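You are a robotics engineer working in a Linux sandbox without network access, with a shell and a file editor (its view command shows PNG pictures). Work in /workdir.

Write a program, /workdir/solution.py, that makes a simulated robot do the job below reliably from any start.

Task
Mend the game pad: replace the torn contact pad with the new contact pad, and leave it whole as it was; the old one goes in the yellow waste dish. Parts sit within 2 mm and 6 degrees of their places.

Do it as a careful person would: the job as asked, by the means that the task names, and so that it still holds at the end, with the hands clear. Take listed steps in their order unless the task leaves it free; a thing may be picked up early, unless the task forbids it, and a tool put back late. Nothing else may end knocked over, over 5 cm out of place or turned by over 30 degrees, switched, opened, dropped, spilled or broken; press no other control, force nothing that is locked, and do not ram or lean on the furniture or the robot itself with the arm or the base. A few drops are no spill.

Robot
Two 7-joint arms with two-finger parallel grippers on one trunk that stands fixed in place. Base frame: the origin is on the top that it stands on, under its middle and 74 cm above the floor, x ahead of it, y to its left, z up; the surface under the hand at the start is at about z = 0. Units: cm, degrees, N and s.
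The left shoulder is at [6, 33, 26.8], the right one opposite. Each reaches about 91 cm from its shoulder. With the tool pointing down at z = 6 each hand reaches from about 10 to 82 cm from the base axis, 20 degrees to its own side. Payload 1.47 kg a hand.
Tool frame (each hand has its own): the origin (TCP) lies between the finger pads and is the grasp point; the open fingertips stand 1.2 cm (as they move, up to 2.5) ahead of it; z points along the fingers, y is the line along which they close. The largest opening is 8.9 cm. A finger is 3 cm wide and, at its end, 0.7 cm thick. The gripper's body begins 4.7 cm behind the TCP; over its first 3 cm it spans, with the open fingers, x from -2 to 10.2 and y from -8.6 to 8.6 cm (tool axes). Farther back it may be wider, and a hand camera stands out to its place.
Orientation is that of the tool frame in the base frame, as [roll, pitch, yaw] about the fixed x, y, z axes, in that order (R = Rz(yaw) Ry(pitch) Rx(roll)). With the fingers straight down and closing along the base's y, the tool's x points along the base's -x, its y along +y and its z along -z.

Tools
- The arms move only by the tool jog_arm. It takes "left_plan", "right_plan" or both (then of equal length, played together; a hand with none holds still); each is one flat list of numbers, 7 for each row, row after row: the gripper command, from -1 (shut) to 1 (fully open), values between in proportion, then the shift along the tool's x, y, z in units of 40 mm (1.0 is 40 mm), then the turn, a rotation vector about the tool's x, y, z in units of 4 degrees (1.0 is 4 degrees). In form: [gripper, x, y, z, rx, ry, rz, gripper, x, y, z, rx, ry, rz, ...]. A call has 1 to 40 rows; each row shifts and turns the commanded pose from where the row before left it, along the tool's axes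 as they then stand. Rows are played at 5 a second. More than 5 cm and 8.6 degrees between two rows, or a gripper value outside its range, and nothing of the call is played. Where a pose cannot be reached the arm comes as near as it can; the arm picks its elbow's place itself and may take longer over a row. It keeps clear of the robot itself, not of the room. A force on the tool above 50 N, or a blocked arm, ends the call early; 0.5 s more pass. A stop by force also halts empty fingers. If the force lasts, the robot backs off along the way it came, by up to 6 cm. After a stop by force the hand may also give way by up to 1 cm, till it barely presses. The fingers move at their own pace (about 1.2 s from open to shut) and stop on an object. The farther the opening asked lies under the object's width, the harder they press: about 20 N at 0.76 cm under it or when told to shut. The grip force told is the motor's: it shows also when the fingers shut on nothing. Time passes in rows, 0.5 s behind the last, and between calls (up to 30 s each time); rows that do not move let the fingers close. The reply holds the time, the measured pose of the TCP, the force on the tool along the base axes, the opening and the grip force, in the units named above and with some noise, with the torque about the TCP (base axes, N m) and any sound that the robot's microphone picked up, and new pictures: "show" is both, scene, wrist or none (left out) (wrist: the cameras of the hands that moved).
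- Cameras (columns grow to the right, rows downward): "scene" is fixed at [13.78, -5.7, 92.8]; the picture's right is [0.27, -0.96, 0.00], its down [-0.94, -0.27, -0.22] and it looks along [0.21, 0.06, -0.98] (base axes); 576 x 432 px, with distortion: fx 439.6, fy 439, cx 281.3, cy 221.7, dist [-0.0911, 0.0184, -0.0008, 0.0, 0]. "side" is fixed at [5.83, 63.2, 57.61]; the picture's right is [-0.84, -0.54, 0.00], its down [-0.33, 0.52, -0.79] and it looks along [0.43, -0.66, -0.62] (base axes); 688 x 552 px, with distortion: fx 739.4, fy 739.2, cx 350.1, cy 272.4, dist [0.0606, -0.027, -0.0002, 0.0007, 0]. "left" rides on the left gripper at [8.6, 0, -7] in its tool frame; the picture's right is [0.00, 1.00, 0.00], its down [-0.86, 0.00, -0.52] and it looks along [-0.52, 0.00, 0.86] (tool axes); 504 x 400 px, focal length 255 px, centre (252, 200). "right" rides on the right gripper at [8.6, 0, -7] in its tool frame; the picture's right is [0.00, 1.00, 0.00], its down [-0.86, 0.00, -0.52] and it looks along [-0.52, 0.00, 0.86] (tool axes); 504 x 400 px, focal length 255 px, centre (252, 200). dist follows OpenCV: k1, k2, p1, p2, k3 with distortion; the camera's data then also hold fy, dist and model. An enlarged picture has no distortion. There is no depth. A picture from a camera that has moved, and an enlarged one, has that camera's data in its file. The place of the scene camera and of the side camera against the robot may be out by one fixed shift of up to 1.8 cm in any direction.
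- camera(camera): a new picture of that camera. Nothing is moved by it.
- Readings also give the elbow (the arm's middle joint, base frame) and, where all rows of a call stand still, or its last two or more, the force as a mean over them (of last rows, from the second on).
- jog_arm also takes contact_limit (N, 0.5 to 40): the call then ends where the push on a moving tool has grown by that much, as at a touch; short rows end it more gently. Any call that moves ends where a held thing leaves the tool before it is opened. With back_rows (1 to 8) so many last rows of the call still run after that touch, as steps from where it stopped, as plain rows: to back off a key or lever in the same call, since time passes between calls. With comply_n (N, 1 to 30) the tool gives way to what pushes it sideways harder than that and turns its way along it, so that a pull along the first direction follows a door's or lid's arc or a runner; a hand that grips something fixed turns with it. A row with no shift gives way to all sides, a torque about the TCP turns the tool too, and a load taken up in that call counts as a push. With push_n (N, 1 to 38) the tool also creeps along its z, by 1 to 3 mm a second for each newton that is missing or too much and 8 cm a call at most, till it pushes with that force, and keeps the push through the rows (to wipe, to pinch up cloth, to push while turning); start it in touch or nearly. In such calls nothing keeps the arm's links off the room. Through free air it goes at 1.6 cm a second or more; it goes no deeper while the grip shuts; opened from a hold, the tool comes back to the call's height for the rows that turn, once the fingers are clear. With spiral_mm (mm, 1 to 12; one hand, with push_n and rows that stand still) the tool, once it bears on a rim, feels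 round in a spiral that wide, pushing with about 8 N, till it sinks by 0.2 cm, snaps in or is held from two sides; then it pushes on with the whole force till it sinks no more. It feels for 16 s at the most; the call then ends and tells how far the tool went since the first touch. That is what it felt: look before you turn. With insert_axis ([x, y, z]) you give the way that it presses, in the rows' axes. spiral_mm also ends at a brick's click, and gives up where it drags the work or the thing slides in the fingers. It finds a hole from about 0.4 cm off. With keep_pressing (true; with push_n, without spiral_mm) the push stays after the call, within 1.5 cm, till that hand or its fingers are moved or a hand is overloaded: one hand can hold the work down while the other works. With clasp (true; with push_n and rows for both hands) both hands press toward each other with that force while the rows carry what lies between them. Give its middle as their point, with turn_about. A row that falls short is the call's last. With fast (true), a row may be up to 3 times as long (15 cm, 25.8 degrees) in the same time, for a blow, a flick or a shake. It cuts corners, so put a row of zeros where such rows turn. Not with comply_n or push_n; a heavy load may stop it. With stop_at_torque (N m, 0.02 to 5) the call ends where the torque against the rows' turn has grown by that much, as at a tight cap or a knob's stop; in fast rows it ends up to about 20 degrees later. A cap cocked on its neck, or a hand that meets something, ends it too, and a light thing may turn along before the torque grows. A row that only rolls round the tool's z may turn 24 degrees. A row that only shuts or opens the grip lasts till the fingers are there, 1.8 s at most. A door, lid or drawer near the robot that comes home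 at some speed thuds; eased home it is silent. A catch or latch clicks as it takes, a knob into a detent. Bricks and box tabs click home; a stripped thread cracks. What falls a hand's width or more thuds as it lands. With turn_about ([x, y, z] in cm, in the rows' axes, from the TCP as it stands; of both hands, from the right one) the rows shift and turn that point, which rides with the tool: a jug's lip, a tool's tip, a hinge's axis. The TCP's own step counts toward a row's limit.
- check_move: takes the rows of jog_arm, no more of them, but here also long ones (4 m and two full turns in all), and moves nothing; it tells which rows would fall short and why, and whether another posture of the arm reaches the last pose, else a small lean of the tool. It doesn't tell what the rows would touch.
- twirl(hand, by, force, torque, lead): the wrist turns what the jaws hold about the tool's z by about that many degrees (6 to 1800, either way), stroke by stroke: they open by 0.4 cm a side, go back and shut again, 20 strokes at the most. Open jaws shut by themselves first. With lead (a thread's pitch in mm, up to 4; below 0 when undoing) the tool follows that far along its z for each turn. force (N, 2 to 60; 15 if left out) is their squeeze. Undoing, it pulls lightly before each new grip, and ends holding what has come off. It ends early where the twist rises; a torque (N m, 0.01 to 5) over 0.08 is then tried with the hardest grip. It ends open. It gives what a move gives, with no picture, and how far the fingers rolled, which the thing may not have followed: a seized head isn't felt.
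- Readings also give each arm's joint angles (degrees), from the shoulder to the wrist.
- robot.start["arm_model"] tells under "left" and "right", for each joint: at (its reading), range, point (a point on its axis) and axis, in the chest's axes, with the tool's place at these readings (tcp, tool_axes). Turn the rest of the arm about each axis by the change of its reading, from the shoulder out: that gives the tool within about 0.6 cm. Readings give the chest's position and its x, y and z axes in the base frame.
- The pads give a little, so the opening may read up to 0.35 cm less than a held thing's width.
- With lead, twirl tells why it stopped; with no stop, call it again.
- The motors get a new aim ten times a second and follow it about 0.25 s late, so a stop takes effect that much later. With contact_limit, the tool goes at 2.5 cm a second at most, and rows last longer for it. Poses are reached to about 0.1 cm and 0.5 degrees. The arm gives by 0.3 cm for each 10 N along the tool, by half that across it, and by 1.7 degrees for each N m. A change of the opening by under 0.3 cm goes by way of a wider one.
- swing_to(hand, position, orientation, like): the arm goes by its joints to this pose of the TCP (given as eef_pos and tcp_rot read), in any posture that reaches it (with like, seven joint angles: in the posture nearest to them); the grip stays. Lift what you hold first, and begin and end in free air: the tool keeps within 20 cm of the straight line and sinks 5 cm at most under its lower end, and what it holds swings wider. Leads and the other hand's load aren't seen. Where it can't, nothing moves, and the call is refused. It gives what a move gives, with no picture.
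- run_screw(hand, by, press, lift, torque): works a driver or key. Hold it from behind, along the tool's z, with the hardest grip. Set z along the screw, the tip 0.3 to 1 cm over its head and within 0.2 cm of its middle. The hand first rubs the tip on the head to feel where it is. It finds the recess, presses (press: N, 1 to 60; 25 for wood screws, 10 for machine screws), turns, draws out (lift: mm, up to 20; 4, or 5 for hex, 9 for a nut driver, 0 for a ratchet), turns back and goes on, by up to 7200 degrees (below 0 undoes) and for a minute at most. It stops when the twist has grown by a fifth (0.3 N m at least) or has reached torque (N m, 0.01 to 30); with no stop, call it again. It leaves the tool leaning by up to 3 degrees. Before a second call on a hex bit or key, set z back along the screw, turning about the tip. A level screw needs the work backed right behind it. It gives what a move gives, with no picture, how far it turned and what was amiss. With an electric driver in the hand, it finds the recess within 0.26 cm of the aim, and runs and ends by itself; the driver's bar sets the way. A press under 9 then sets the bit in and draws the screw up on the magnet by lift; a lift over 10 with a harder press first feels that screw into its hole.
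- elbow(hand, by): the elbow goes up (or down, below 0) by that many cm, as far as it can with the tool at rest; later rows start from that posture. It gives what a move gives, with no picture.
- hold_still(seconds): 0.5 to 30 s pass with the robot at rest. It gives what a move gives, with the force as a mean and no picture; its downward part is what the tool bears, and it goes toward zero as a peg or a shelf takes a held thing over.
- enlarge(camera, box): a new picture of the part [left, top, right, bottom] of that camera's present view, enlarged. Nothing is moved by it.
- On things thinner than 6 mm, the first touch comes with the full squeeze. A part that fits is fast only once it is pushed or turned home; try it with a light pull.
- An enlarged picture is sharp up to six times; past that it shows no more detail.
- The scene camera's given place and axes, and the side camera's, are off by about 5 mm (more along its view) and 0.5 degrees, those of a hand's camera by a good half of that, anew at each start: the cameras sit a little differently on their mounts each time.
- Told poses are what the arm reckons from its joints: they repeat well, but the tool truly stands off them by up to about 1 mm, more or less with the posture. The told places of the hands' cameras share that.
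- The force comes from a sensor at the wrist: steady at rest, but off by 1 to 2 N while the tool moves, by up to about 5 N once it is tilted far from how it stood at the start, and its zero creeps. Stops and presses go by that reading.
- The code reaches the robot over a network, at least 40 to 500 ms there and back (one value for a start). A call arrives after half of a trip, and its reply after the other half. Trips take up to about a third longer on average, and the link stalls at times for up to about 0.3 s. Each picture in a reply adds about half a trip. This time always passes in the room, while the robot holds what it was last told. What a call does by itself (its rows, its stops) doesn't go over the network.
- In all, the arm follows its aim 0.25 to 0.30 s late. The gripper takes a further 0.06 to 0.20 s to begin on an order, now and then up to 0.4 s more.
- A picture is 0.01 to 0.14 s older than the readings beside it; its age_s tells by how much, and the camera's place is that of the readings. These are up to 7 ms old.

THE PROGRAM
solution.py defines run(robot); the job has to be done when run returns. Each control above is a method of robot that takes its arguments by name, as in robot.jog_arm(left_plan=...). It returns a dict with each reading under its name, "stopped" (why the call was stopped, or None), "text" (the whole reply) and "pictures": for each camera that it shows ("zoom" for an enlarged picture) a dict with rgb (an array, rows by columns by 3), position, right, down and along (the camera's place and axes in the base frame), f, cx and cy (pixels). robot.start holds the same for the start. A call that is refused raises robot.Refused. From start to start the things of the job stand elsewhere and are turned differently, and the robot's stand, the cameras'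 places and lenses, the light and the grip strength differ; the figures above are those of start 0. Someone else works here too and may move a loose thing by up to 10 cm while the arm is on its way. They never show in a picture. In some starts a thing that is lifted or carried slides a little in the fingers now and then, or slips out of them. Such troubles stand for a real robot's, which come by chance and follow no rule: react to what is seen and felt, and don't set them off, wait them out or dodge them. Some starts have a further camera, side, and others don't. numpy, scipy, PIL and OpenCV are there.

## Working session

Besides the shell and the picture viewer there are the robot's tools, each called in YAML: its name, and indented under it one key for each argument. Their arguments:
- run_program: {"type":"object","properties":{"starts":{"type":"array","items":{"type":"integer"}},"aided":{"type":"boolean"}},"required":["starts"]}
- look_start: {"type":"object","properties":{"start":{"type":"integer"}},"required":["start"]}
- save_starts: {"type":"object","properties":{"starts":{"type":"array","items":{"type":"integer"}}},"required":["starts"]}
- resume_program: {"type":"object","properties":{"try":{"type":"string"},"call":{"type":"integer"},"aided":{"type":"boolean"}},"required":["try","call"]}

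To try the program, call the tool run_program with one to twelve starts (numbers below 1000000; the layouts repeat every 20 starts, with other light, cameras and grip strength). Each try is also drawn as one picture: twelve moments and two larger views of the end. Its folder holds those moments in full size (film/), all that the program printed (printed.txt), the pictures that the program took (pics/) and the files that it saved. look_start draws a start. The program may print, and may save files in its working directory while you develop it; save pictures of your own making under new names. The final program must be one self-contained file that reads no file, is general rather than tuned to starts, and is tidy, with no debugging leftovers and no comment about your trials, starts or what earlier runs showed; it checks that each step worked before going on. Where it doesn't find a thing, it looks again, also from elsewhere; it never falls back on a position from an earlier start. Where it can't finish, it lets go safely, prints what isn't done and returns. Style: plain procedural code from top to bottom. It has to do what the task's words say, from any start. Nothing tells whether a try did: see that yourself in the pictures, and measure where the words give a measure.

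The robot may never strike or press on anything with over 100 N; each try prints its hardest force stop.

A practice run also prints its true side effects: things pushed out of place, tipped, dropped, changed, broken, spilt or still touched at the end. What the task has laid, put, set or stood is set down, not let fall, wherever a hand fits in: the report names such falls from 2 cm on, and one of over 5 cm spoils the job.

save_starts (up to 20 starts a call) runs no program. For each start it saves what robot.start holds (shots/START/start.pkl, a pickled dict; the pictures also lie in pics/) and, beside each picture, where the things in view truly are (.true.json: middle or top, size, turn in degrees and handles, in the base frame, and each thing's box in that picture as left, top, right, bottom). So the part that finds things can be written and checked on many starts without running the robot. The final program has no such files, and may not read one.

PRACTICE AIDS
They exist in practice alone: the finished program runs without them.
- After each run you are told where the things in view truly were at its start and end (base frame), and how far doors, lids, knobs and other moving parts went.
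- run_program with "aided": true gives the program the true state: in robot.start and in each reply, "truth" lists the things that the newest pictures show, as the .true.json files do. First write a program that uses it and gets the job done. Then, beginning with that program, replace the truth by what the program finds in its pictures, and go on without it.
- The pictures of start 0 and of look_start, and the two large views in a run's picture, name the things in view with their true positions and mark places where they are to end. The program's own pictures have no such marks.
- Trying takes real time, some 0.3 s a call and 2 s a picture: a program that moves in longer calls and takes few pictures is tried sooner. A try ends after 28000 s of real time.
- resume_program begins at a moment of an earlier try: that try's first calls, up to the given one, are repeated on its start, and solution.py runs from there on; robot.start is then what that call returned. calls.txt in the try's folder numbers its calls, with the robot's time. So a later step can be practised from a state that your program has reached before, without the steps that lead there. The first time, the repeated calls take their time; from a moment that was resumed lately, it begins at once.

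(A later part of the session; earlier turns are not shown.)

```bash
cd /workdir && ls src dev && cat dev/build.sh && cat src/a_head.py src/b_models.py
```

```text
dev:
build.sh
e1.py
e10.py
e11.py
e12.py
e13.py
e14.py
e15.py
e16.py
e2.py
e3.py
e4.py
e5.py
e6.py
e7.py
e8.py
e9.py
hook.py
kin.py
lib.py
mk.sh
mont.py
off.py
pp.py
vis.py

src:
a_head.py
b_models.py
c_see.py
d_move.py
e_find.py
f_work.py
#!/bin/bash
cd /workdir; cat src/a_head.py src/b_models.py src/c_see.py src/d_move.py src/e_find.py src/f_work.py > /tmp/final.py
if [ "$1" = final ]; then cp /tmp/final.py solution.py; else cat /tmp/final.py dev/hook.py "$@" > solution.py; fi
python -m py_compile solution.py && wc -l /tmp/final.py
"""Mend the game pad: take it apart, swap the torn contact pad for the new one, and put it together again.

The left arm does the work and its hand camera does the seeing. Every thing is described by a few
convex solids, whose edges are fitted to the pictures and which also tell where the fingers have room.
Lengths are in cm, angles in degrees, forces in N. Poses are 4 x 4 matrices in the base frame.
"""
import itertools
import re
from types import SimpleNamespace

import cv2
import numpy as np
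from scipy import ndimage
from scipy.spatial import ConvexHull
from scipy.spatial.transform import Rotation


# ---------------------------------------------------------------------------------------------- poses

def place(x=0.0, y=0.0, z=0.0, yaw=0.0):
    return nudge([x, y, z, 0, 0, yaw])


def nudge(step):
    """The pose given by a shift and a rotation vector."""
    pose = np.eye(4)
    pose[:3, :3] = Rotation.from_rotvec(step[3:6], degrees=True).as_matrix()
    pose[:3, 3] = step[:3]
    return pose


def raised(pose, by):
    return place(z=by) @ pose


def difference(start, end):
    """The shift and rotation vector that lead from start to end, in the axes of start."""
    step = inverse(start) @ end
    return np.r_[step[:3, 3], Rotation.from_matrix(step[:3, :3]).as_rotvec(degrees=True)]


def near(one, other, shift, turn):
    step = difference(one, other)
    return np.linalg.norm(step[:3]) < shift and np.linalg.norm(step[3:]) < turn


def inverse(pose):
    return np.linalg.inv(pose)


def moved(pose, points):
    return np.asarray(points, float) @ pose[:3, :3].T + pose[:3, 3]


def unit(vectors):
    return vectors / (np.linalg.norm(vectors, axis=-1, keepdims=True) + 1e-9)


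def yaw_of(pose):
    return np.degrees(np.arctan2(-pose[0, 1], pose[1, 1]))


def tilt_of(pose):
    return np.degrees(np.arccos(np.clip(pose[2, 2], -1, 1)))


# --------------------------------------------------------------------------------------------- solids

def solid(points, colour):
    """The convex hull of the points, with its planes and with the two faces of each edge."""
    points = np.array(points, float)
    hull = ConvexHull(points)
    face = np.repeat(np.arange(len(hull.simplices)), 3)
    other = hull.neighbors.ravel()
    ends = hull.simplices[:, [[1, 2], [0, 2], [0, 1]]].reshape(-1, 2)
    normals = hull.equations[:, :3]
    real = (face < other) & (np.sum(normals[face] * normals[other], 1) < 0.9999)
    corners = points[hull.vertices]
    centre = (corners.min(0) + corners.max(0)) / 2
    return SimpleNamespace(
        planes=np.unique(hull.equations.round(5), axis=0), corners=corners, centre=centre,
        radius=np.linalg.norm(corners - centre, axis=1).max(), edges=points[ends[real]],
        sides=np.stack([normals[face[real]], normals[other[real]]], 1), colour=np.array(colour, float))


def block(x, y, z, colour, corner=0.0, edge=0.0):
    """A box between the given limits; corner rounds it as seen from above, edge rounds its top and bottom."""
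    low, high = np.sort([x, y, z]).T
    corner = max(corner, edge)
    core = (high - low) / 2 - [corner, corner, edge]
    arc = np.radians([0, 30, 60, 90])
    octant = [core + [(corner - edge + edge * np.cos(b)) * np.cos(a),
                      (corner - edge + edge * np.cos(b)) * np.sin(a), edge * np.sin(b)] for a in arc for b in arc]
    signs = np.array([[i, j, k] for i in (-1, 1) for j in (-1, 1) for k in (-1, 1)])
    return solid((signs[:, None] * octant).reshape(-1, 3) + (low + high) / 2, colour)


def post(x, y, rings, colour):
    """A round solid through rings of (radius, height)."""
    angles = np.radians(np.arange(0, 360, 22.5))
    return solid([[x + r * np.cos(a), y + r * np.sin(a), z] for r, z in rings for a in angles], colour)


def wall(outline, thickness, z, colour):
    """Solids along the inside of a closed outline that runs counter-clockwise."""
    outer = np.array(outline, float)
    inner = inset(outer, thickness)
    return [solid([[*p, h] for p in (outer[i - 1], outer[i], inner[i - 1], inner[i]) for h in z], colour)
            for i in range(len(outer))]


def inset(outline, by):
    along = unit(np.roll(outline, -1, 0) - outline)
    normal = unit(along + np.roll(along, 1, 0)) @ [[0, 1], [-1, 0]]
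    return outline + by * normal / np.sum(normal * (along @ [[0, 1], [-1, 0]]), 1, keepdims=True)


def corners_of(solids):
    return np.concatenate([piece.corners for piece in solids])


def cast(things, origin, rays):
    """Follows unit rays to the first of the (solids, pose) things: depth, its index, colour and normal."""
    depth, owner = np.full(len(rays), 1e6), np.full(len(rays), -1)
    colour, normal = np.zeros((len(rays), 3)), np.zeros((len(rays), 3))
    for index, (solids, pose) in enumerate(things):
        offset = pose[:3, 3] - origin
        size = max(piece.radius + np.linalg.norm(piece.centre) for piece in solids)
        toward = np.flatnonzero(offset @ offset - (rays @ offset) ** 2 < size ** 2)
        start, ways = moved(inverse(pose), origin), rays[toward] @ pose[:3, :3]
        for piece in solids if len(toward) else ():
            offset = piece.centre - start
            close = offset @ offset - (ways @ offset) ** 2 < piece.radius ** 2
            if not close.any():
                continue
            slope = ways[close] @ piece.planes[:, :3].T + 1e-12
            reach = -(piece.planes[:, :3] @ start + piece.planes[:, 3]) / slope
            entries = np.where(slope < 0, reach, -np.inf)
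            entry, which = entries.max(1), toward[close]
            hit = (entry > 0) & (entry < np.where(slope > 0, reach, np.inf).min(1)) & (entry < depth[which])
            which = which[hit]
            depth[which], owner[which], colour[which] = entry[hit], index, piece.colour
            normal[which] = piece.planes[entries[hit].argmax(1), :3] @ pose[:3, :3].T
    return depth, owner, colour, normal


def tops(things, points):
    """The height of the things under each point, and the index of the thing there."""
    above = np.array([30, 0, 2e4])
    rays = np.c_[points[:, :2], np.zeros(len(points))] - above
    rays /= np.linalg.norm(rays, axis=1, keepdims=True)
    depth, owner, _, _ = cast(things, above, rays)
    return above[2] + depth * rays[:, 2], owner

# --------------------------------------------------------------------------------------------- shapes
# Each part has its origin on its underside, with x away from the robot and y along the game pad.

RED, BLACK, WHITE, CREAM = (187, 80, 65), (48, 47, 47), (200, 200, 195), (190, 187, 168)
GREEN, GREY, YELLOW, METAL = (112, 138, 118), (132, 136, 138), (185, 148, 40), (185, 185, 180)
BLUE, KHAKI, COPPER = (60, 115, 175), (168, 152, 70), (175, 105, 50)

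HALF_RIM = np.array([(-2.5, 2.41), (-2.64, 2.8), (-3.0, 3.15), (-3.54, 3.43), (-4.4, 3.78), (-5.17, 4.2),
                     (-5.74, 4.76), (-6.09, 5.31), (-6.19, 5.8), (-6.09, 6.29), (-5.74, 6.88), (-5.1, 7.25),
                     (-4.3, 7.42), (-3.4, 7.5), (-2.0, 7.48), (-0.19, 7.36), (1.35, 7.2), (1.97, 7.03),
                     (2.35, 6.71), (2.5, 6.26)])
RIM = np.r_[HALF_RIM[::-1], HALF_RIM * [1, -1]]
SIGNS = (-1, 1)
RAILS = (0.7, -5.5)


def shell(levels):
    """The game pad's outline, set in by the given amounts at the given heights, as a body and two grips."""
    rings = [np.c_[inset(RIM, by), np.full(len(RIM), z)] for by, z in levels]
    groups = ([*range(6), 19, 20, *range(34, 40)], range(4, 17), range(23, 36), [4, 16, 17, 18], [35, 23, 22, 21])
    return [solid(np.concatenate([ring[list(group)] for ring in rings]), RED) for group in groups]


def pad_shape(colour):
    dots = [post(x, y, [(0.235, 0.5), (0.235, 0.61)], BLACK) for x, y in ((0.8, 0), (-0.8, 0), (0, 0.8), (0, -0.8))]
    return [block((-1.4, 1.4), (-1.4, 1.4), (0, 0.6), colour, 0.52, 0.1)] + dots


def rear_shape():
    return shell([(0, 0), (0, 1.25), (0.08, 1.7), (0.28, 1.86), (0.78, 2.1)]) + [
        block((-1.08, 1.08), (-2.15, 2.15), (2.0, 2.105), (75, 75, 72))]


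def cell_shape():
    return [block((-1.4, 1.4), (-1.29, 1.29), (0.01, 0.79), METAL, edge=0.15)] + [
        block((1.32 * s, 1.6 * s), (-1.3, 1.3), (0, 0.8), YELLOW, edge=0.09) for s in SIGNS]


def key_shape():
    return [block((0.47, 1.17), (-1.19, 1.19), (0, 1.75), BLACK, edge=0.15),
            block((0.1, 0.55), (-0.7, 0.7), (0.5, 1.74), BLACK),
            block((-0.23, 0.12), (-0.7, 0.7), (0, 1.74), BLACK),
            block((-1.12, -0.2), (-0.7, 0.7), (1.37, 1.58), (80, 80, 84))]


def motor_shape():
    return [block((-0.95, 1.0), (-0.79, 0.79), (0, 1.19), METAL, edge=0.25),
            block((-1.0, -0.8), (-0.8, 0.8), (0, 1.2), YELLOW, edge=0.08),
            block((0.41, 0.98), (-0.49, 0.49), (1.1, 1.37), BLACK),
            block((0.38, 2.68), (-0.5, 0.5), (1.35, 1.5), COPPER)]


def frame_shape():
    solids = [block((-1.8, 1.8), (-5.4, 5.4), (0.34, 0.5), CREAM)]
    for s in SIGNS:
        solids += [block((1.66 * s, 1.8 * s), (-0.5, 0.5), (0.4, 0.68), CREAM),
                   post(0, 1.5 * s, [(0.26, 0), (0.26, 0.505)], (60, 65, 55))]
        solids += [block((1.4 * t, 1.7 * t), (5.0 * s, 5.3 * s), (0, 0.4), CREAM) for t in SIGNS]
    return solids


def board_shape():
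    return [block((-1.8, 1.8), (-5.5, 5.5), (0, 0.16), (55, 100, 58)),
            block((1.1, 1.8), (-0.45, 0.45), (0.1, 0.4), METAL),
            block((-1.25, -0.75), (-4.0, -2.8), (0.1, 0.4), WHITE),
            block((-0.85, 0.05), (2.75, 3.65), (0.1, 0.3), BLACK)]


def jig_shape():
    """The jig with the front shell and the arrow key rubber in it; its origin is on the table, under the cell."""
    solids = [block((-7.65, 4.25), (-9.15, 9.15), (0, 0.8), GREY)] + shell([(0.08, 2.0), (0, 2.2)])
    solids += wall(RIM, 0.18, (2.2, 2.6), RED)
    solids += [block((-1.4, 1.4), (-5.8, -3.0), (2.2, 2.8), BLUE, 0.52),
               block((-2.0, 2.0), (-1.8, 1.8), (0.8, 2.0), BLACK)]
    for s in SIGNS:
        solids += [block((-3.7, -0.1), (7.5 * s, 8.8 * s), (0.8, 2.3), BLACK),
                   post(0, 1.5 * s, [(0.36, 2.2), (0.36, 2.9)], RED),
                   post(0, 1.5 * s, [(0.19, 2.9), (0.19, 3.7), (0.07, 4.1)], RED)]
        solids += [post(x, y * s, [(0.17, 2.2), (0.17, 2.75), (0.07, 3.1)], RED)
                   for x, y in ((2.05, 1.85), (-2.15, 6.9), (-5.7, 5.6))]
    return solids


def mat_shape():
    return [block((-15, 15), (-9.5, 9.5), (0, 0.4), GREY, 0.8)] + [
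        block((x - 0.75, x + 0.75), (-4, 4), (0.3, 1.2), GREY) for x in RAILS]


def dish_shape():
    turns = np.radians(np.add.outer([0, 90, 180, 270], [0, 30, 60, 90]).ravel())
    rim = np.repeat([(1, 1), (-1, 1), (-1, -1), (1, -1)], 4, 0) * [4.6, 3.6] + 0.86 * np.c_[np.cos(turns), np.sin(turns)]
    return wall(rim, 0.36, (0.1, 2.38), YELLOW) + [block((-5.2, 5.2), (-4.2, 4.2), (0, 0.4), YELLOW, 0.7)]


def tip(opening):
    """How far the fingertips stand ahead of the TCP."""
    return np.sqrt(5.5 ** 2 - (0.8935 - opening / 2) ** 2) - 3.004


def finger_shape(opening):
    """What hides the view: both fingers and their links in the tool frame, with a margin."""
    end, inner = tip(opening) + 0.1, opening / 2
    solids = []
    for s in SIGNS:
        solids += [block((-1.65, 1.65), (s * (inner - 0.08), s * (inner + 0.8)), (end - 4.4, end), BLACK),
                   block((-0.9, 0.9), (s * inner, s * (inner + 1.5)), (end - 4.4, end - 0.85), BLACK),
                   solid([(x * 1.7, s * y, z) for x in SIGNS for y, z in (
                       (inner + 0.5, end - 3.6), (inner + 2.0, end - 3.6), (1.0, -4.7), (7.5, -4.7))], BLACK)]
    return solids + [block((-2, 3.7), (-8.6, 8.6), (-5.5, -4.7), WHITE)]


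def hand_points(opening):
    """Points on the underside of the fingers and of the gripper's body, in the tool frame."""
    end, inner = tip(opening), opening / 2
    patches = [((-1.5, 1.5, 21), (inner + 0.06, inner + 0.7, 6), end),
               ((-0.8, 0.8, 7), (inner + 0.7, inner + 1.45, 4), end - 0.85),
               ((-1.5, 1.5, 5), (inner + 0.7, inner + 2.3, 3), end - 3.0),
               ((-2, 11, 8), (0, 8.6, 6), -4.7)]
    return np.array([(x, s * y, z) for xs, ys, z in patches for x in np.linspace(*xs) for y in np.linspace(*ys)
                     for s in SIGNS])


def thing(solids, seat=(0, 0, 0), aside=(0, 0), repeats=1, snaps=False, grips=()):
    """The seat and the wished place aside are given in the jig's frame; repeats counts the yaws that look alike.
    A grip is the place of the fingertips in the part's frame, the hand's heading, the width and the opening."""
    return SimpleNamespace(solids=solids, seat=place(*seat), aside=aside, repeats=repeats, snaps=snaps, grips=grips)


PAD_GRIPS = [(0, 0, 0.25, 90, 2.8, 3.15)]
KEY_GRIPS = [(1.9, 0, 0.5, 0, 2.4, 3.1)]
MOTOR_GRIPS = [(0, 0, 0.5, 0, 1.6, 2.4)]
THINGS = {
    'table': thing([block((-30, 110), (-90, 90), (-1, 0), GREEN)]),
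    'mat': thing(mat_shape()),
    'jig': thing(jig_shape()),
    'dish': thing(dish_shape(), repeats=2),
    'rear shell': thing(rear_shape(), (0, 0, 2.6), (12, 23), 1, True, [(0, 0, 0.6, 90, 5.0, 6.5)]),
    'cell': thing(cell_shape(), (0, 0, 3.6), (-12, 0), 2, True,
                  [(0, 0, 0.25, 90, 3.2, 4.0), (0, 0, 0.25, 0, 2.6, 3.4)]),
    'left key': thing(key_shape(), (2.1, 3.8, 2.2), (8, 4), 1, True, KEY_GRIPS),
    'right key': thing(key_shape(), (2.1, -3.8, 2.2), (8, -4), 1, True, KEY_GRIPS),
    'left motor': thing(motor_shape(), (-4.1, 5.3, 2.2), (-12, 7), 1, True, MOTOR_GRIPS),
    'right motor': thing(motor_shape(), (-4.1, -5.3, 2.2), (-12, -7), 1, True, MOTOR_GRIPS),
    'frame': thing(frame_shape(), (0, 0, 3.06), (-6, 16), 2, True, [(0, 0, 0.09, 90, 3.6, 4.3)]),
    'board': thing(board_shape(), (0, 0, 2.9), (0, 16), 1, False,
                   [(0, 0, -0.22, 90, 3.6, 4.3), (1.45, 0, 0.17, 90, 0.7, 1.3)]),
    'torn pad': thing(pad_shape(KHAKI), (0, 4.4, 2.2), (0, -16), 4, False, PAD_GRIPS),
    'new pad': thing(pad_shape(WHITE), (0, 4.4, 2.2), (8, 10), 4, False, PAD_GRIPS),
}
COVERING = ['rear shell', 'cell', 'left key', 'right key', 'left motor', 'right motor', 'frame', 'board']

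state = SimpleNamespace()


class Trouble(Exception):
    """The job cannot be finished."""


class Mishap(Exception):
    """A step went wrong and can be tried again."""


def scene(*without):
    return [(THINGS[name].solids, pose) for name, pose in state.poses.items() if name not in without]
```

```bash
cd /workdir && cat src/c_see.py src/d_move.py
```

```text
# --------------------------------------------------------------------------------------------- seeing

def camera_of(view):
    return view.camera @ state.lens


def pixels(view, points):
    local = moved(inverse(camera_of(view)), points)
    return view.centre + view.f * local[:, :2] / np.maximum(local[:, 2:], 0.1)


def rays_through(view, spots):
    return unit(np.c_[(spots - view.centre) / view.f, np.ones(len(spots))] @ camera_of(view)[:3, :3].T)


def sample(image, spots):
    spots = np.asarray(spots, np.float32)
    return cv2.remap(image, spots[..., 0], spots[..., 1], cv2.INTER_LINEAR, borderMode=cv2.BORDER_REPLICATE)


def in_picture(view, spots, margin=4):
    return ((spots > margin) & (spots < np.array(view.image.shape[1::-1]) - margin)).all(-1)


def tone(colour):
    """Colours on a scale on which a change of the light is a shift."""
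    return np.log(np.asarray(colour, np.float32) + 20)


def render(view, spots, things):
    """What the things would look like at these pixels; the fingers count as one more thing behind the last."""
    depth, owner, colour, normal = cast(things + [(view.fingers, view.tool)], camera_of(view)[:3, 3],
                                        rays_through(view, spots))
    return depth, owner, tone(colour * (0.52 + 0.48 * normal[:, 2:])), normal


def outline(view, solids, pose, others):
    """Points on the edges that the view should show, their direction across and the change of tone across."""
    eye = camera_of(view)[:3, 3]
    edges = np.concatenate([piece.edges for piece in solids])
    sides = np.concatenate([piece.sides for piece in solids])
    facing = np.einsum('esk,ek->es', sides, moved(inverse(pose), eye) - edges[:, 0]) > 0
    sharp = np.sum(sides[:, 0] * sides[:, 1], 1) < 0.6
    edges = edges[(facing[:, 0] != facing[:, 1]) | (facing.all(1) & sharp)]
    flat = pixels(view, moved(pose, edges.reshape(-1, 3))).reshape(-1, 2, 2)
    length = np.minimum(np.linalg.norm(flat[:, 1] - flat[:, 0], axis=1), 2000)
    total = np.cumsum(length)
    stations = np.arange(1.0, total[-1], max(3.0, total[-1] / 900))
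    which = np.searchsorted(total, stations)
    share = (total[which] - stations) / length[which]
    points = edges[which, 1] + share[:, None] * (edges[which, 0] - edges[which, 1])
    across = unit(flat[which, 1] - flat[which, 0]) @ [[0, 1], [-1, 0]]
    spots = pixels(view, moved(pose, points))
    inside = in_picture(view, spots)
    points, across, spots = points[inside], across[inside], spots[inside]
    distance = np.linalg.norm(moved(pose, points) - eye, axis=1)
    things = [(solids, pose)] + others
    depth, owner, shade, _ = render(view, np.r_[spots - across, spots + across], things)
    depth, owner, shade = depth.reshape(2, -1), owner.reshape(2, -1), shade.reshape(2, -1, 3)
    change = shade[1] - shade[0]
    shown = ((owner == 0) & (np.abs(depth - distance) < 0.3)).any(0) & (depth > distance - 0.3).all(0)
    shown &= (owner < len(things)).all(0) & (np.linalg.norm(change, axis=1) > 0.2)
    return points[shown], across[shown], change[shown]


def edge_evidence(view, solids, pose, others, reach):
    """For each outline point, how much the picture looks like that edge at 41 steps across it, and by how
    many of these steps it goes across when the thing or the camera is nudged."""
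    points, across, change = outline(view, solids, pose, others)
    if len(points) < 3:
        return np.zeros((0, 41)), np.zeros((0, 12)), np.zeros(0)
    world = moved(pose, points)
    spots = pixels(view, world)
    camera = camera_of(view)
    scale = view.f / np.median(moved(inverse(camera), world)[:, 2])
    step = max(reach * scale / 20, 0.25)
    blur = max(0.9, 0.7 * step)
    image = cv2.GaussianBlur(view.image, (0, 0), blur)
    line = spots[:, None] + across[:, None] * (np.arange(-20, 21) * step)[:, None]
    jump = sample(image, line + 1.6 * blur * across[:, None]) - sample(image, line - 1.6 * blur * across[:, None])
    along = np.maximum(np.einsum('nsk,nk->ns', jump, unit(change)), 0)
    along *= (along / (np.linalg.norm(jump, axis=2) + 1e-6)) ** 2
    slopes = []
    for axis in np.eye(6) * 0.01:
        slopes.append((pixels(view, moved(pose @ nudge(axis), points)),
                       pixels(view, moved(camera @ nudge(-axis) @ inverse(camera), world))))
    slopes = np.einsum('awnk,nk->nwa', np.array(slopes) - spots, across).reshape(-1, 12) / 0.01 / step
    return along, slopes, np.full(len(points), step / scale)


def best_step(evidence, slopes, spread, offset):
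    """Searches the nudge that lays most outline points on edges, by narrowing random trials."""
    random = np.random.default_rng(0)
    rows = np.arange(len(evidence))
    free = np.flatnonzero(spread)
    worth = np.pad(evidence / (evidence + 0.25), ((0, 0), (1, 1)))
    mean, shape = np.zeros(len(free)), np.diag(np.minimum(spread[free], 9 / np.abs(slopes[:, free]).max(0)) ** 2)
    best = mean
    for blur in (2.0, 1.2, 0.8, 0.5, 0.5):
        smooth = cv2.GaussianBlur(worth, (9, 1), blur)
        trials = np.r_[[best], random.multivariate_normal(mean, shape, 1200)]
        cells = np.clip(np.rint(trials @ slopes[:, free].T) + 21, 0, 42).astype(int)
        score = smooth[rows, cells].mean(1) - 0.006 * np.sum(((trials + offset[free]) / spread[free]) ** 2, 1)
        top = trials[np.argsort(-score)[:40]]
        best, mean = top[0], top.mean(0)
        shape = 1.3 * np.cov(top.T).reshape(len(free), -1) + 0.01 * shape
    step = np.zeros(12)
    step[free] = best
    return step


def polished(evidence, slopes, size, spread, offset, step):
    """Refines a nudge by robust least squares on the nearest edges; also gives the share of points that fit."""
    left, middle, right = evidence[:, :-2], evidence[:, 1:-1], evidence[:, 2:]
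    peak = (middle > left) & (middle >= right) & (middle > np.maximum(0.05, 0.2 * evidence.max(1, keepdims=True)))
    places = np.arange(-19, 20) + 0.5 * (right - left) / np.maximum(2 * middle - left - right, 1e-6)
    places = np.where(peak, places, 1e3)
    rows, free = np.arange(len(evidence)), np.flatnonzero(spread)
    width = np.maximum(0.06 / size, 3.0)
    for _ in range(8):
        gaps = places - (slopes @ step)[:, None]
        nearest = np.abs(gaps).argmin(1)
        gap, strength = gaps[rows, nearest], middle[rows, nearest]
        weight = np.maximum(1 - (gap / width) ** 2, 0) ** 2 * strength / (strength + 0.15) * (size / 0.07) ** 2
        system = slopes[:, free].T * weight
        step[free] += np.linalg.solve(system @ slopes[:, free] + np.diag(spread[free] ** -2.0),
                                      system @ gap - (step + offset)[free] / spread[free] ** 2)
    return step, np.mean(np.abs(gap) < 0.7 * width)


def fit(views, solids, guess, others, spread, lens_spread=(0,) * 6):
    """Fits a thing to the views. The spreads tell how far off the guess (in its own axes) and the camera may be.
    Gives the pose and the share of its outline that the pictures confirm."""
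    spread = np.array([*spread, *lens_spread], float)
    pose, lens, share = guess, state.lens, 0.0
    size = max(piece.radius + np.linalg.norm(piece.centre) for piece in solids)
    reach = min(2.5 * max(spread[:3].max(), np.radians(spread[3:6].max()) * size, spread[6:9].max()), 1.2)
    for reach in (reach, max(reach / 2, 0.2), max(reach / 4, 0.15), 0.15):
        found = [edge_evidence(view, solids, pose, others, reach) for view in views]
        evidence, slopes, step_size = (np.concatenate(column) for column in zip(*found))
        if len(evidence) < 20:
            return pose, 0.0
        offset = np.r_[difference(guess, pose), difference(lens, state.lens)]
        step = best_step(evidence, slopes, spread, offset) if reach > 0.15 else np.zeros(12)
        step, share = polished(evidence, slopes, step_size, spread, offset, step)
        pose, state.lens = pose @ nudge(step[:6]), state.lens @ nudge(step[6:])
    return pose, share



def mismatch(image, expected):
    """From 0 where a colour is as expected to 1 where it is another; a mere shadow counts little."""
    change = image - expected
    light = change.mean(-1)
    hue = np.linalg.norm(change - light[..., None], axis=-1)
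    return np.minimum((hue / (0.07 + 0.6 * np.std(expected, axis=-1))) ** 2 + (light / 0.8) ** 2, 1)


def proposals(view, solids, others, support=0.0):
    """Where a view from straight above shows colours like the thing's, that the other things do not explain.
    Gives poses with a score, the best first."""
    spots = np.mgrid[0:view.image.shape[0]:2, 0:view.image.shape[1]:2][::-1].transpose(1, 2, 0) + 0.5
    image = sample(view.image, spots)
    _, owner, expected, _ = render(view, spots.reshape(-1, 2), others)
    seen = (owner < len(others)).reshape(spots.shape[:2])
    odd = seen * mismatch(image, expected.reshape(image.shape))
    eye = camera_of(view)[:3, 3]
    top = corners_of(solids)[:, 2].max()
    scale = view.f / (eye[2] - support - top) / 2
    half = int(scale * (np.linalg.norm(corners_of(solids)[:, :2], axis=1).max() + 1))
    middle = pixels(view, [[eye[0], eye[1], support]])[0]
    patch = np.mgrid[-half:half + 1, -half:half + 1][::-1].transpose(1, 2, 0) * 2 + middle
    rays = rays_through(view, patch.reshape(-1, 2))
    gain = {tuple(piece.colour): odd - 0.7 * seen * mismatch(image, tone(piece.colour)) for piece in solids}
    found = []
    for yaw in range(0, 360, 10):
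        _, owner, colour, _ = cast([(solids, place(eye[0], eye[1], support, yaw))], eye, rays)
        body = (owner == 0).reshape(patch.shape[:2])
        ring = ndimage.binary_dilation(body, iterations=max(2, int(0.6 * scale))) & ~body
        score = -0.6 * cv2.filter2D(odd, -1, ring / ring.sum(), borderType=cv2.BORDER_CONSTANT)
        for shade, image_gain in gain.items():
            mask = (colour == shade).all(1).reshape(body.shape)
            score += cv2.filter2D(image_gain, -1, mask / body.sum(), borderType=cv2.BORDER_CONSTANT)
        for _ in range(3):
            row, column = np.unravel_index(score.argmax(), score.shape)
            found.append((score[row, column], rays_through(view, spots[None, row, column])[0], yaw))
            cv2.circle(score, (int(column), int(row)), half, -1, -1)
    poses = []
    for score, ray, yaw in sorted(found, key=lambda entry: -entry[0]):
        lifted = [(pieces, raised(pose, 0.8 * top)) for pieces, pose in others]
        x, y, z = eye + ray * cast(lifted, eye, ray[None])[0][0]
        pose = place(x, y, z - 0.8 * top, yaw)
        if not any(near(pose, other, 1.5, 25) for other, _ in poses):
            poses.append((pose, score))
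    return poses


# --------------------------------------------------------------------------------------------- moving

DOWN = np.diag([-1.0, 1.0, -1.0, 1.0])
SHOULDER = np.array([6.0, 33.0])
CELL = 0.5
GRID = np.stack(np.meshgrid(np.arange(0, 80, CELL), np.arange(-45, 55, CELL), indexing='ij'), -1)


def tool_pose():
    pose = place(*state.reading['left_eef_pos'])
    pose[:3, :3] = Rotation.from_euler('xyz', state.reading['left_tcp_rot'], degrees=True).as_matrix()
    return pose


def bearing_of(tool):
    return np.degrees(np.arctan2(*(tool[:2, 3] - SHOULDER)[::-1]))


def wrist_of(tool):
    """How far the hand is turned against the arm; the wrist cannot go round through zero."""
    return (yaw_of(tool) - bearing_of(tool) + 10) % 360 - 10


def way(start, end, step, turn_step=7.5):
    """Poses on the straight line from start to end, turning the way that the wrist can go."""
    turn = bearing_of(end) + wrist_of(end) - bearing_of(start) - wrist_of(start)
    lean = difference(place(yaw=turn) @ start, end) * [0, 0, 0, 1, 1, 1]
    shift = end[:3, 3] - start[:3, 3]
    count = int(max(np.linalg.norm(shift) / step, (abs(turn) + np.linalg.norm(lean)) / turn_step)) + 1
    poses = []
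    for share in np.arange(1, count + 1) / count:
        poses.append(place(yaw=turn * share) @ start @ nudge(lean * share))
        poses[-1][:3, 3] = start[:3, 3] + shift * share
    return poses


def rows_along(poses):
    return [float(value) for before, after in zip([state.aim] + poses, poses)
            for value in (state.grip, *difference(before, after) / 4)]


def follow(poses, touch=None):
    """Moves the tool through the poses and keeps the sounds. Tells whether it got to the last one."""
    for first in range(0, len(poses), 40):
        stretch = poses[first:first + 40]
        limit = {'contact_limit': touch} if touch else {}
        state.reading = state.robot.jog_arm(left_plan=rows_along(stretch), **limit)
        state.sounds += re.findall('snap|pop', ''.join(re.findall('heard:.*', state.reading['text'])))
        if state.reading['stopped'] or 'out of reach' in state.reading['text']:
            state.aim = tool_pose()
            if 'left the tool' in (state.reading['stopped'] or ''):
                raise Mishap('it slipped out of the fingers')
            return False
        state.aim = stretch[-1] @ nudge(difference(stretch[-1], tool_pose()) / 2)
    return True


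def move(target, step, touch=None):
    return follow(way(state.aim, target, step), touch)


def set_opening(width):
    grip = float(np.clip(width / 4.44 - 1, -1, 1))
    if grip != state.grip:
        state.grip = grip
        follow([state.aim])


def overhead(tool):
    """The tool pose, raised so far that the hand and what it holds pass over everything on the table."""
    points = hand_points(state.reading['left_opening'])
    if state.load:
        points = np.r_[points, moved(state.held, corners_of(THINGS[state.load].solids))]
    highest = max(moved(pose, corners_of(solids))[:, 2].max() for solids, pose in scene(state.load))
    return raised(tool, max(0.0, highest + (0.45 if state.load else 1.2) - moved(tool, points)[:, 2].min()))


def cross(target):
    """Goes straight up if need be, and then across to above the target."""
    start, end = overhead(state.aim), overhead(target)
    poses = way(state.aim, start, 1.5) + [start] if start[2, 3] > state.aim[2, 3] + 0.15 else []
    if not follow(poses + way(start, end, 3.0)):
        raise Mishap('the hand did not get there')


def on_grid(values, points):
    return ndimage.map_coordinates(values, ((points[:, :2] - GRID[0, 0]) / CELL).T, order=0, mode='nearest')


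def has_room(tool, openings, *without):
    points = np.concatenate([moved(tool, hand_points(opening)) for opening in openings])
    return (points[:, 2] > np.maximum(tops(scene(*without), points)[0], on_grid(state.strange, points)) - 0.02).all()


def reachable(tool):
    if not 12 < wrist_of(tool) < 325:
        return False
    poses = way(overhead(state.aim), overhead(tool), 5.0, 20.0)
    points = np.concatenate([moved(pose, hand_points(8.9)) for pose in poses[len(poses) // 2:]])
    if (points[:, 2] < on_grid(state.strange, points)).any():
        return False
    return 'every row is in reach' in state.robot.check_move(left_plan=rows_along(poses + [tool]))['text']


def swing(hand, position, yaw, joints):
    state.reading = state.robot.swing_to(hand=hand, position=position, orientation=[180, 0, yaw - 180], like=joints)
    state.aim = tool_pose()
```

```bash
cd /workdir && cat src/e_find.py
```

```text
# -------------------------------------------------------------------------------------------- finding

SURE = 0.45
SURVEY = [(30, -2), (32, 22), (42, -12), (20, 8)]


def view_of(picture):
    camera = place(*picture['position'])
    camera[:3, :3] = Rotation.from_matrix(np.c_[picture['right'], picture['down'], picture['along']]).as_matrix()
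    return SimpleNamespace(image=tone(picture['rgb']) - state.tint, camera=camera, f=picture['f'],
                           centre=np.array([picture['cx'], picture['cy']]) - 0.5, tool=tool_pose(),
                           fingers=finger_shape(state.reading['left_opening']))


def look(solids=None, pose=None, margin=1.0):
    """A picture from the hand camera; given a thing, it is enlarged round that."""
    whole = view_of(state.robot.start['pictures']['left'])
    whole.camera = tool_pose() @ state.mount
    full = size = np.array(whole.image.shape[1::-1])
    if solids:
        spots = pixels(whole, moved(pose, corners_of(solids)))
        border = 2 * margin * whole.f / np.linalg.norm(pose[:3, 3] - whole.camera[:3, 3])
        size = full * np.clip(((np.ptp(spots, axis=0) + border) / full).max(), 0.3, 1)
    if size[0] > 0.9 * full[0]:
        return view_of(state.robot.camera(camera='left')['pictures']['left'])
    corner = np.clip((spots.min(0) + spots.max(0) - size) / 2, 0, full - size)
    box = [int(value) for value in (*corner, *(corner + size))]
    return view_of(state.robot.enlarge(camera='left', box=box)['pictures']['zoom'])


def look_from(point, distance, pitch, headings, count, *zoom):
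    """Views of the point from as many of the headings as are wanted and can be reached."""
    views = []
    set_opening(8.88)
    for heading in headings:
        tool = place(yaw=heading) @ nudge([0, 0, 0, 0, pitch, 0]) @ DOWN
        tool[:3, 3] = point - moved(tool @ state.mount, [0, 0, distance])
        if len(views) < count and reachable(tool):
            cross(tool)
            views.append(look(*zoom))
    return views


def look_down(x, y, height):
    """A view from straight above the place, in a list; from nearer to the middle if the arm cannot get there."""
    for share in (0, 0.25, 0.5):
        views = look_from([x + share * (32 - x), y + share * (5 - y), 0], height, 31.1, (90, 135, 180, 45), 1)
        if views:
            return views
    return []


def candidates(view, solids, others):
    """Groups of proposed poses, one group for each place within the arm's range."""
    groups = []
    for pose, score in proposals(view, solids, others):
        if score > 0.12 and 4 < pose[0, 3] < 70 and -40 < pose[1, 3] < 55:
            same = [group for group in groups if np.linalg.norm(group[0][:2, 3] - pose[:2, 3]) < 3.5]
            (same[0] if same else groups).append(pose if same else [pose])
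    return groups[:3]


def find_game_pad():
    """Finds the closed game pad in its jig. Seen from three sides, it also shows how the camera sits."""
    closed = THINGS['jig'].solids + [solid(moved(THINGS[name].seat, piece.corners), piece.colour) for name in
                                     ('rear shell', 'left key', 'right key') for piece in THINGS[name].solids]
    for view in survey():
        for guess, *_ in candidates(view, closed, scene()):
            views = look_from(moved(guess, [-1.8, 0, 2.5]), 20, 0, (90, 180, 0, 135, 45), 3, closed, guess, 2.0)
            state.lens = np.eye(4)
            pose, _ = fit(views, closed, guess, scene(), (0.6, 0.6, 0, 0, 0, 3), (0.3, 0.3, 0.5, 0.3, 0.3, 0.3))
            pose, share = fit(views, closed, pose, scene(), (0.1, 0.1, 0, 0, 0, 1), (0.1, 0.1, 0.1, 0.2, 0.2, 0.2))
            if share > 0.35 and len(views) > 1:
                state.poses['jig'] = pose
                for name in COVERING + ['torn pad']:
                    state.poses[name] = pose @ THINGS[name].seat
                return
    raise Trouble('the game pad was not found')


def survey():
    """Views of the whole table from above; each is taken when it is first asked for."""
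    for index, (x, y) in enumerate(SURVEY):
        if index == len(state.survey):
            state.survey.append(look_down(x, y, 46))
        yield from state.survey[index]


def map_strange_things():
    """Gives whatever else the survey shows on the table a height that grows from its edge inward."""
    points = np.c_[GRID.reshape(-1, 2), np.zeros(GRID[..., 0].size)]
    odd, seen = np.zeros(len(points)), np.zeros(len(points))
    for view in itertools.islice(survey(), 2):
        spots = pixels(view, points)
        owner = render(view, spots, scene())[1]
        shown = in_picture(view, spots) & (owner < len(state.poses))
        colours = sample(view.image, spots.reshape(GRID.shape)).reshape(-1, 3)
        odd += shown * (owner == 0) * mismatch(colours, tone(GREEN))
        seen += shown
    odd = (odd > 0.7 * seen).reshape(GRID.shape[:2])
    nearest = ndimage.distance_transform_edt(seen.reshape(odd.shape) == 0, return_indices=True)[1]
    odd = ndimage.binary_opening(odd[tuple(nearest)], iterations=3)
    state.strange = 1.4 * CELL * ndimage.distance_transform_edt(odd)


def resting(name, pose):
    """The pose laid flat on what is under the thing, if it is nearly so."""
    corners = corners_of(THINGS[name].solids)
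    low, high = corners.min(0) * 0.85, corners.max(0) * 0.85
    footprint = np.mgrid[low[0]:high[0]:12j, low[1]:high[1]:12j, 0:1].reshape(3, -1).T
    level = tops(scene(name) if THINGS[name].grips or name == 'dish' else scene(name)[:1], moved(pose, footprint))[0].max()
    if tilt_of(pose) < 4 and abs(pose[2, 3] - level) < 0.3:
        return place(pose[0, 3], pose[1, 3], level, yaw_of(pose))
    return None


def search(name):
    """Looks for a thing from above, first round its last place, and takes a close look at what could be it."""
    solids, last = THINGS[name].solids, state.poses.get(name)
    size = np.linalg.norm(corners_of(solids), axis=1).max()
    loose = 0 if last is None else 1
    if last is None:
        views = survey()
    else:
        views = (view for x, y, height in [(*last[:2, 3], 28)] + [(x, y, 40) for x, y in SURVEY]
                 for view in look_down(x, y, height))
    for view in views:
        for guesses in candidates(view, solids, scene(name)):
            middle = moved(guesses[0], corners_of(solids).mean(0))
            close = look_from(middle, 14.5 + 0.8 * size, 0, (90, 180, 135, 20, 45, 225), 2, solids, guesses[0], 2.5)
            fits = [fit(close + [view], solids, guess, scene(name), (0.6, 0.6, 0.3 * loose, 7 * loose, 7 * loose, 7))
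                    for guess in guesses[:8]]
            pose, share = max(fits, key=lambda result: result[1])
            if share > SURE and close:
                flat = resting(name, pose)
                if flat is not None:
                    pose, _ = fit(close, solids, flat, scene(name), (0.15, 0.15, 0, 0, 0, 2))
                turns = [pose @ place(yaw=yaw) for yaw in range(0, 360, 360 // THINGS[name].repeats)]
                state.poses[name] = pose if last is None else max(turns, key=lambda turn: turn[:3, 0] @ last[:3, 0])
                return
    raise Trouble(f'the {name} was not found')


def check(name, shift, turn):
    """Fits a resting thing to a new picture. Tells whether it is there, about where it was."""
    solids, pose = THINGS[name].solids, state.poses[name]
    pose, share = fit([look(solids, pose)], solids, pose, scene(name), (shift, shift, 0, 0, 0, turn))
    if share > SURE:
        state.poses[name] = pose
    return share > SURE
```

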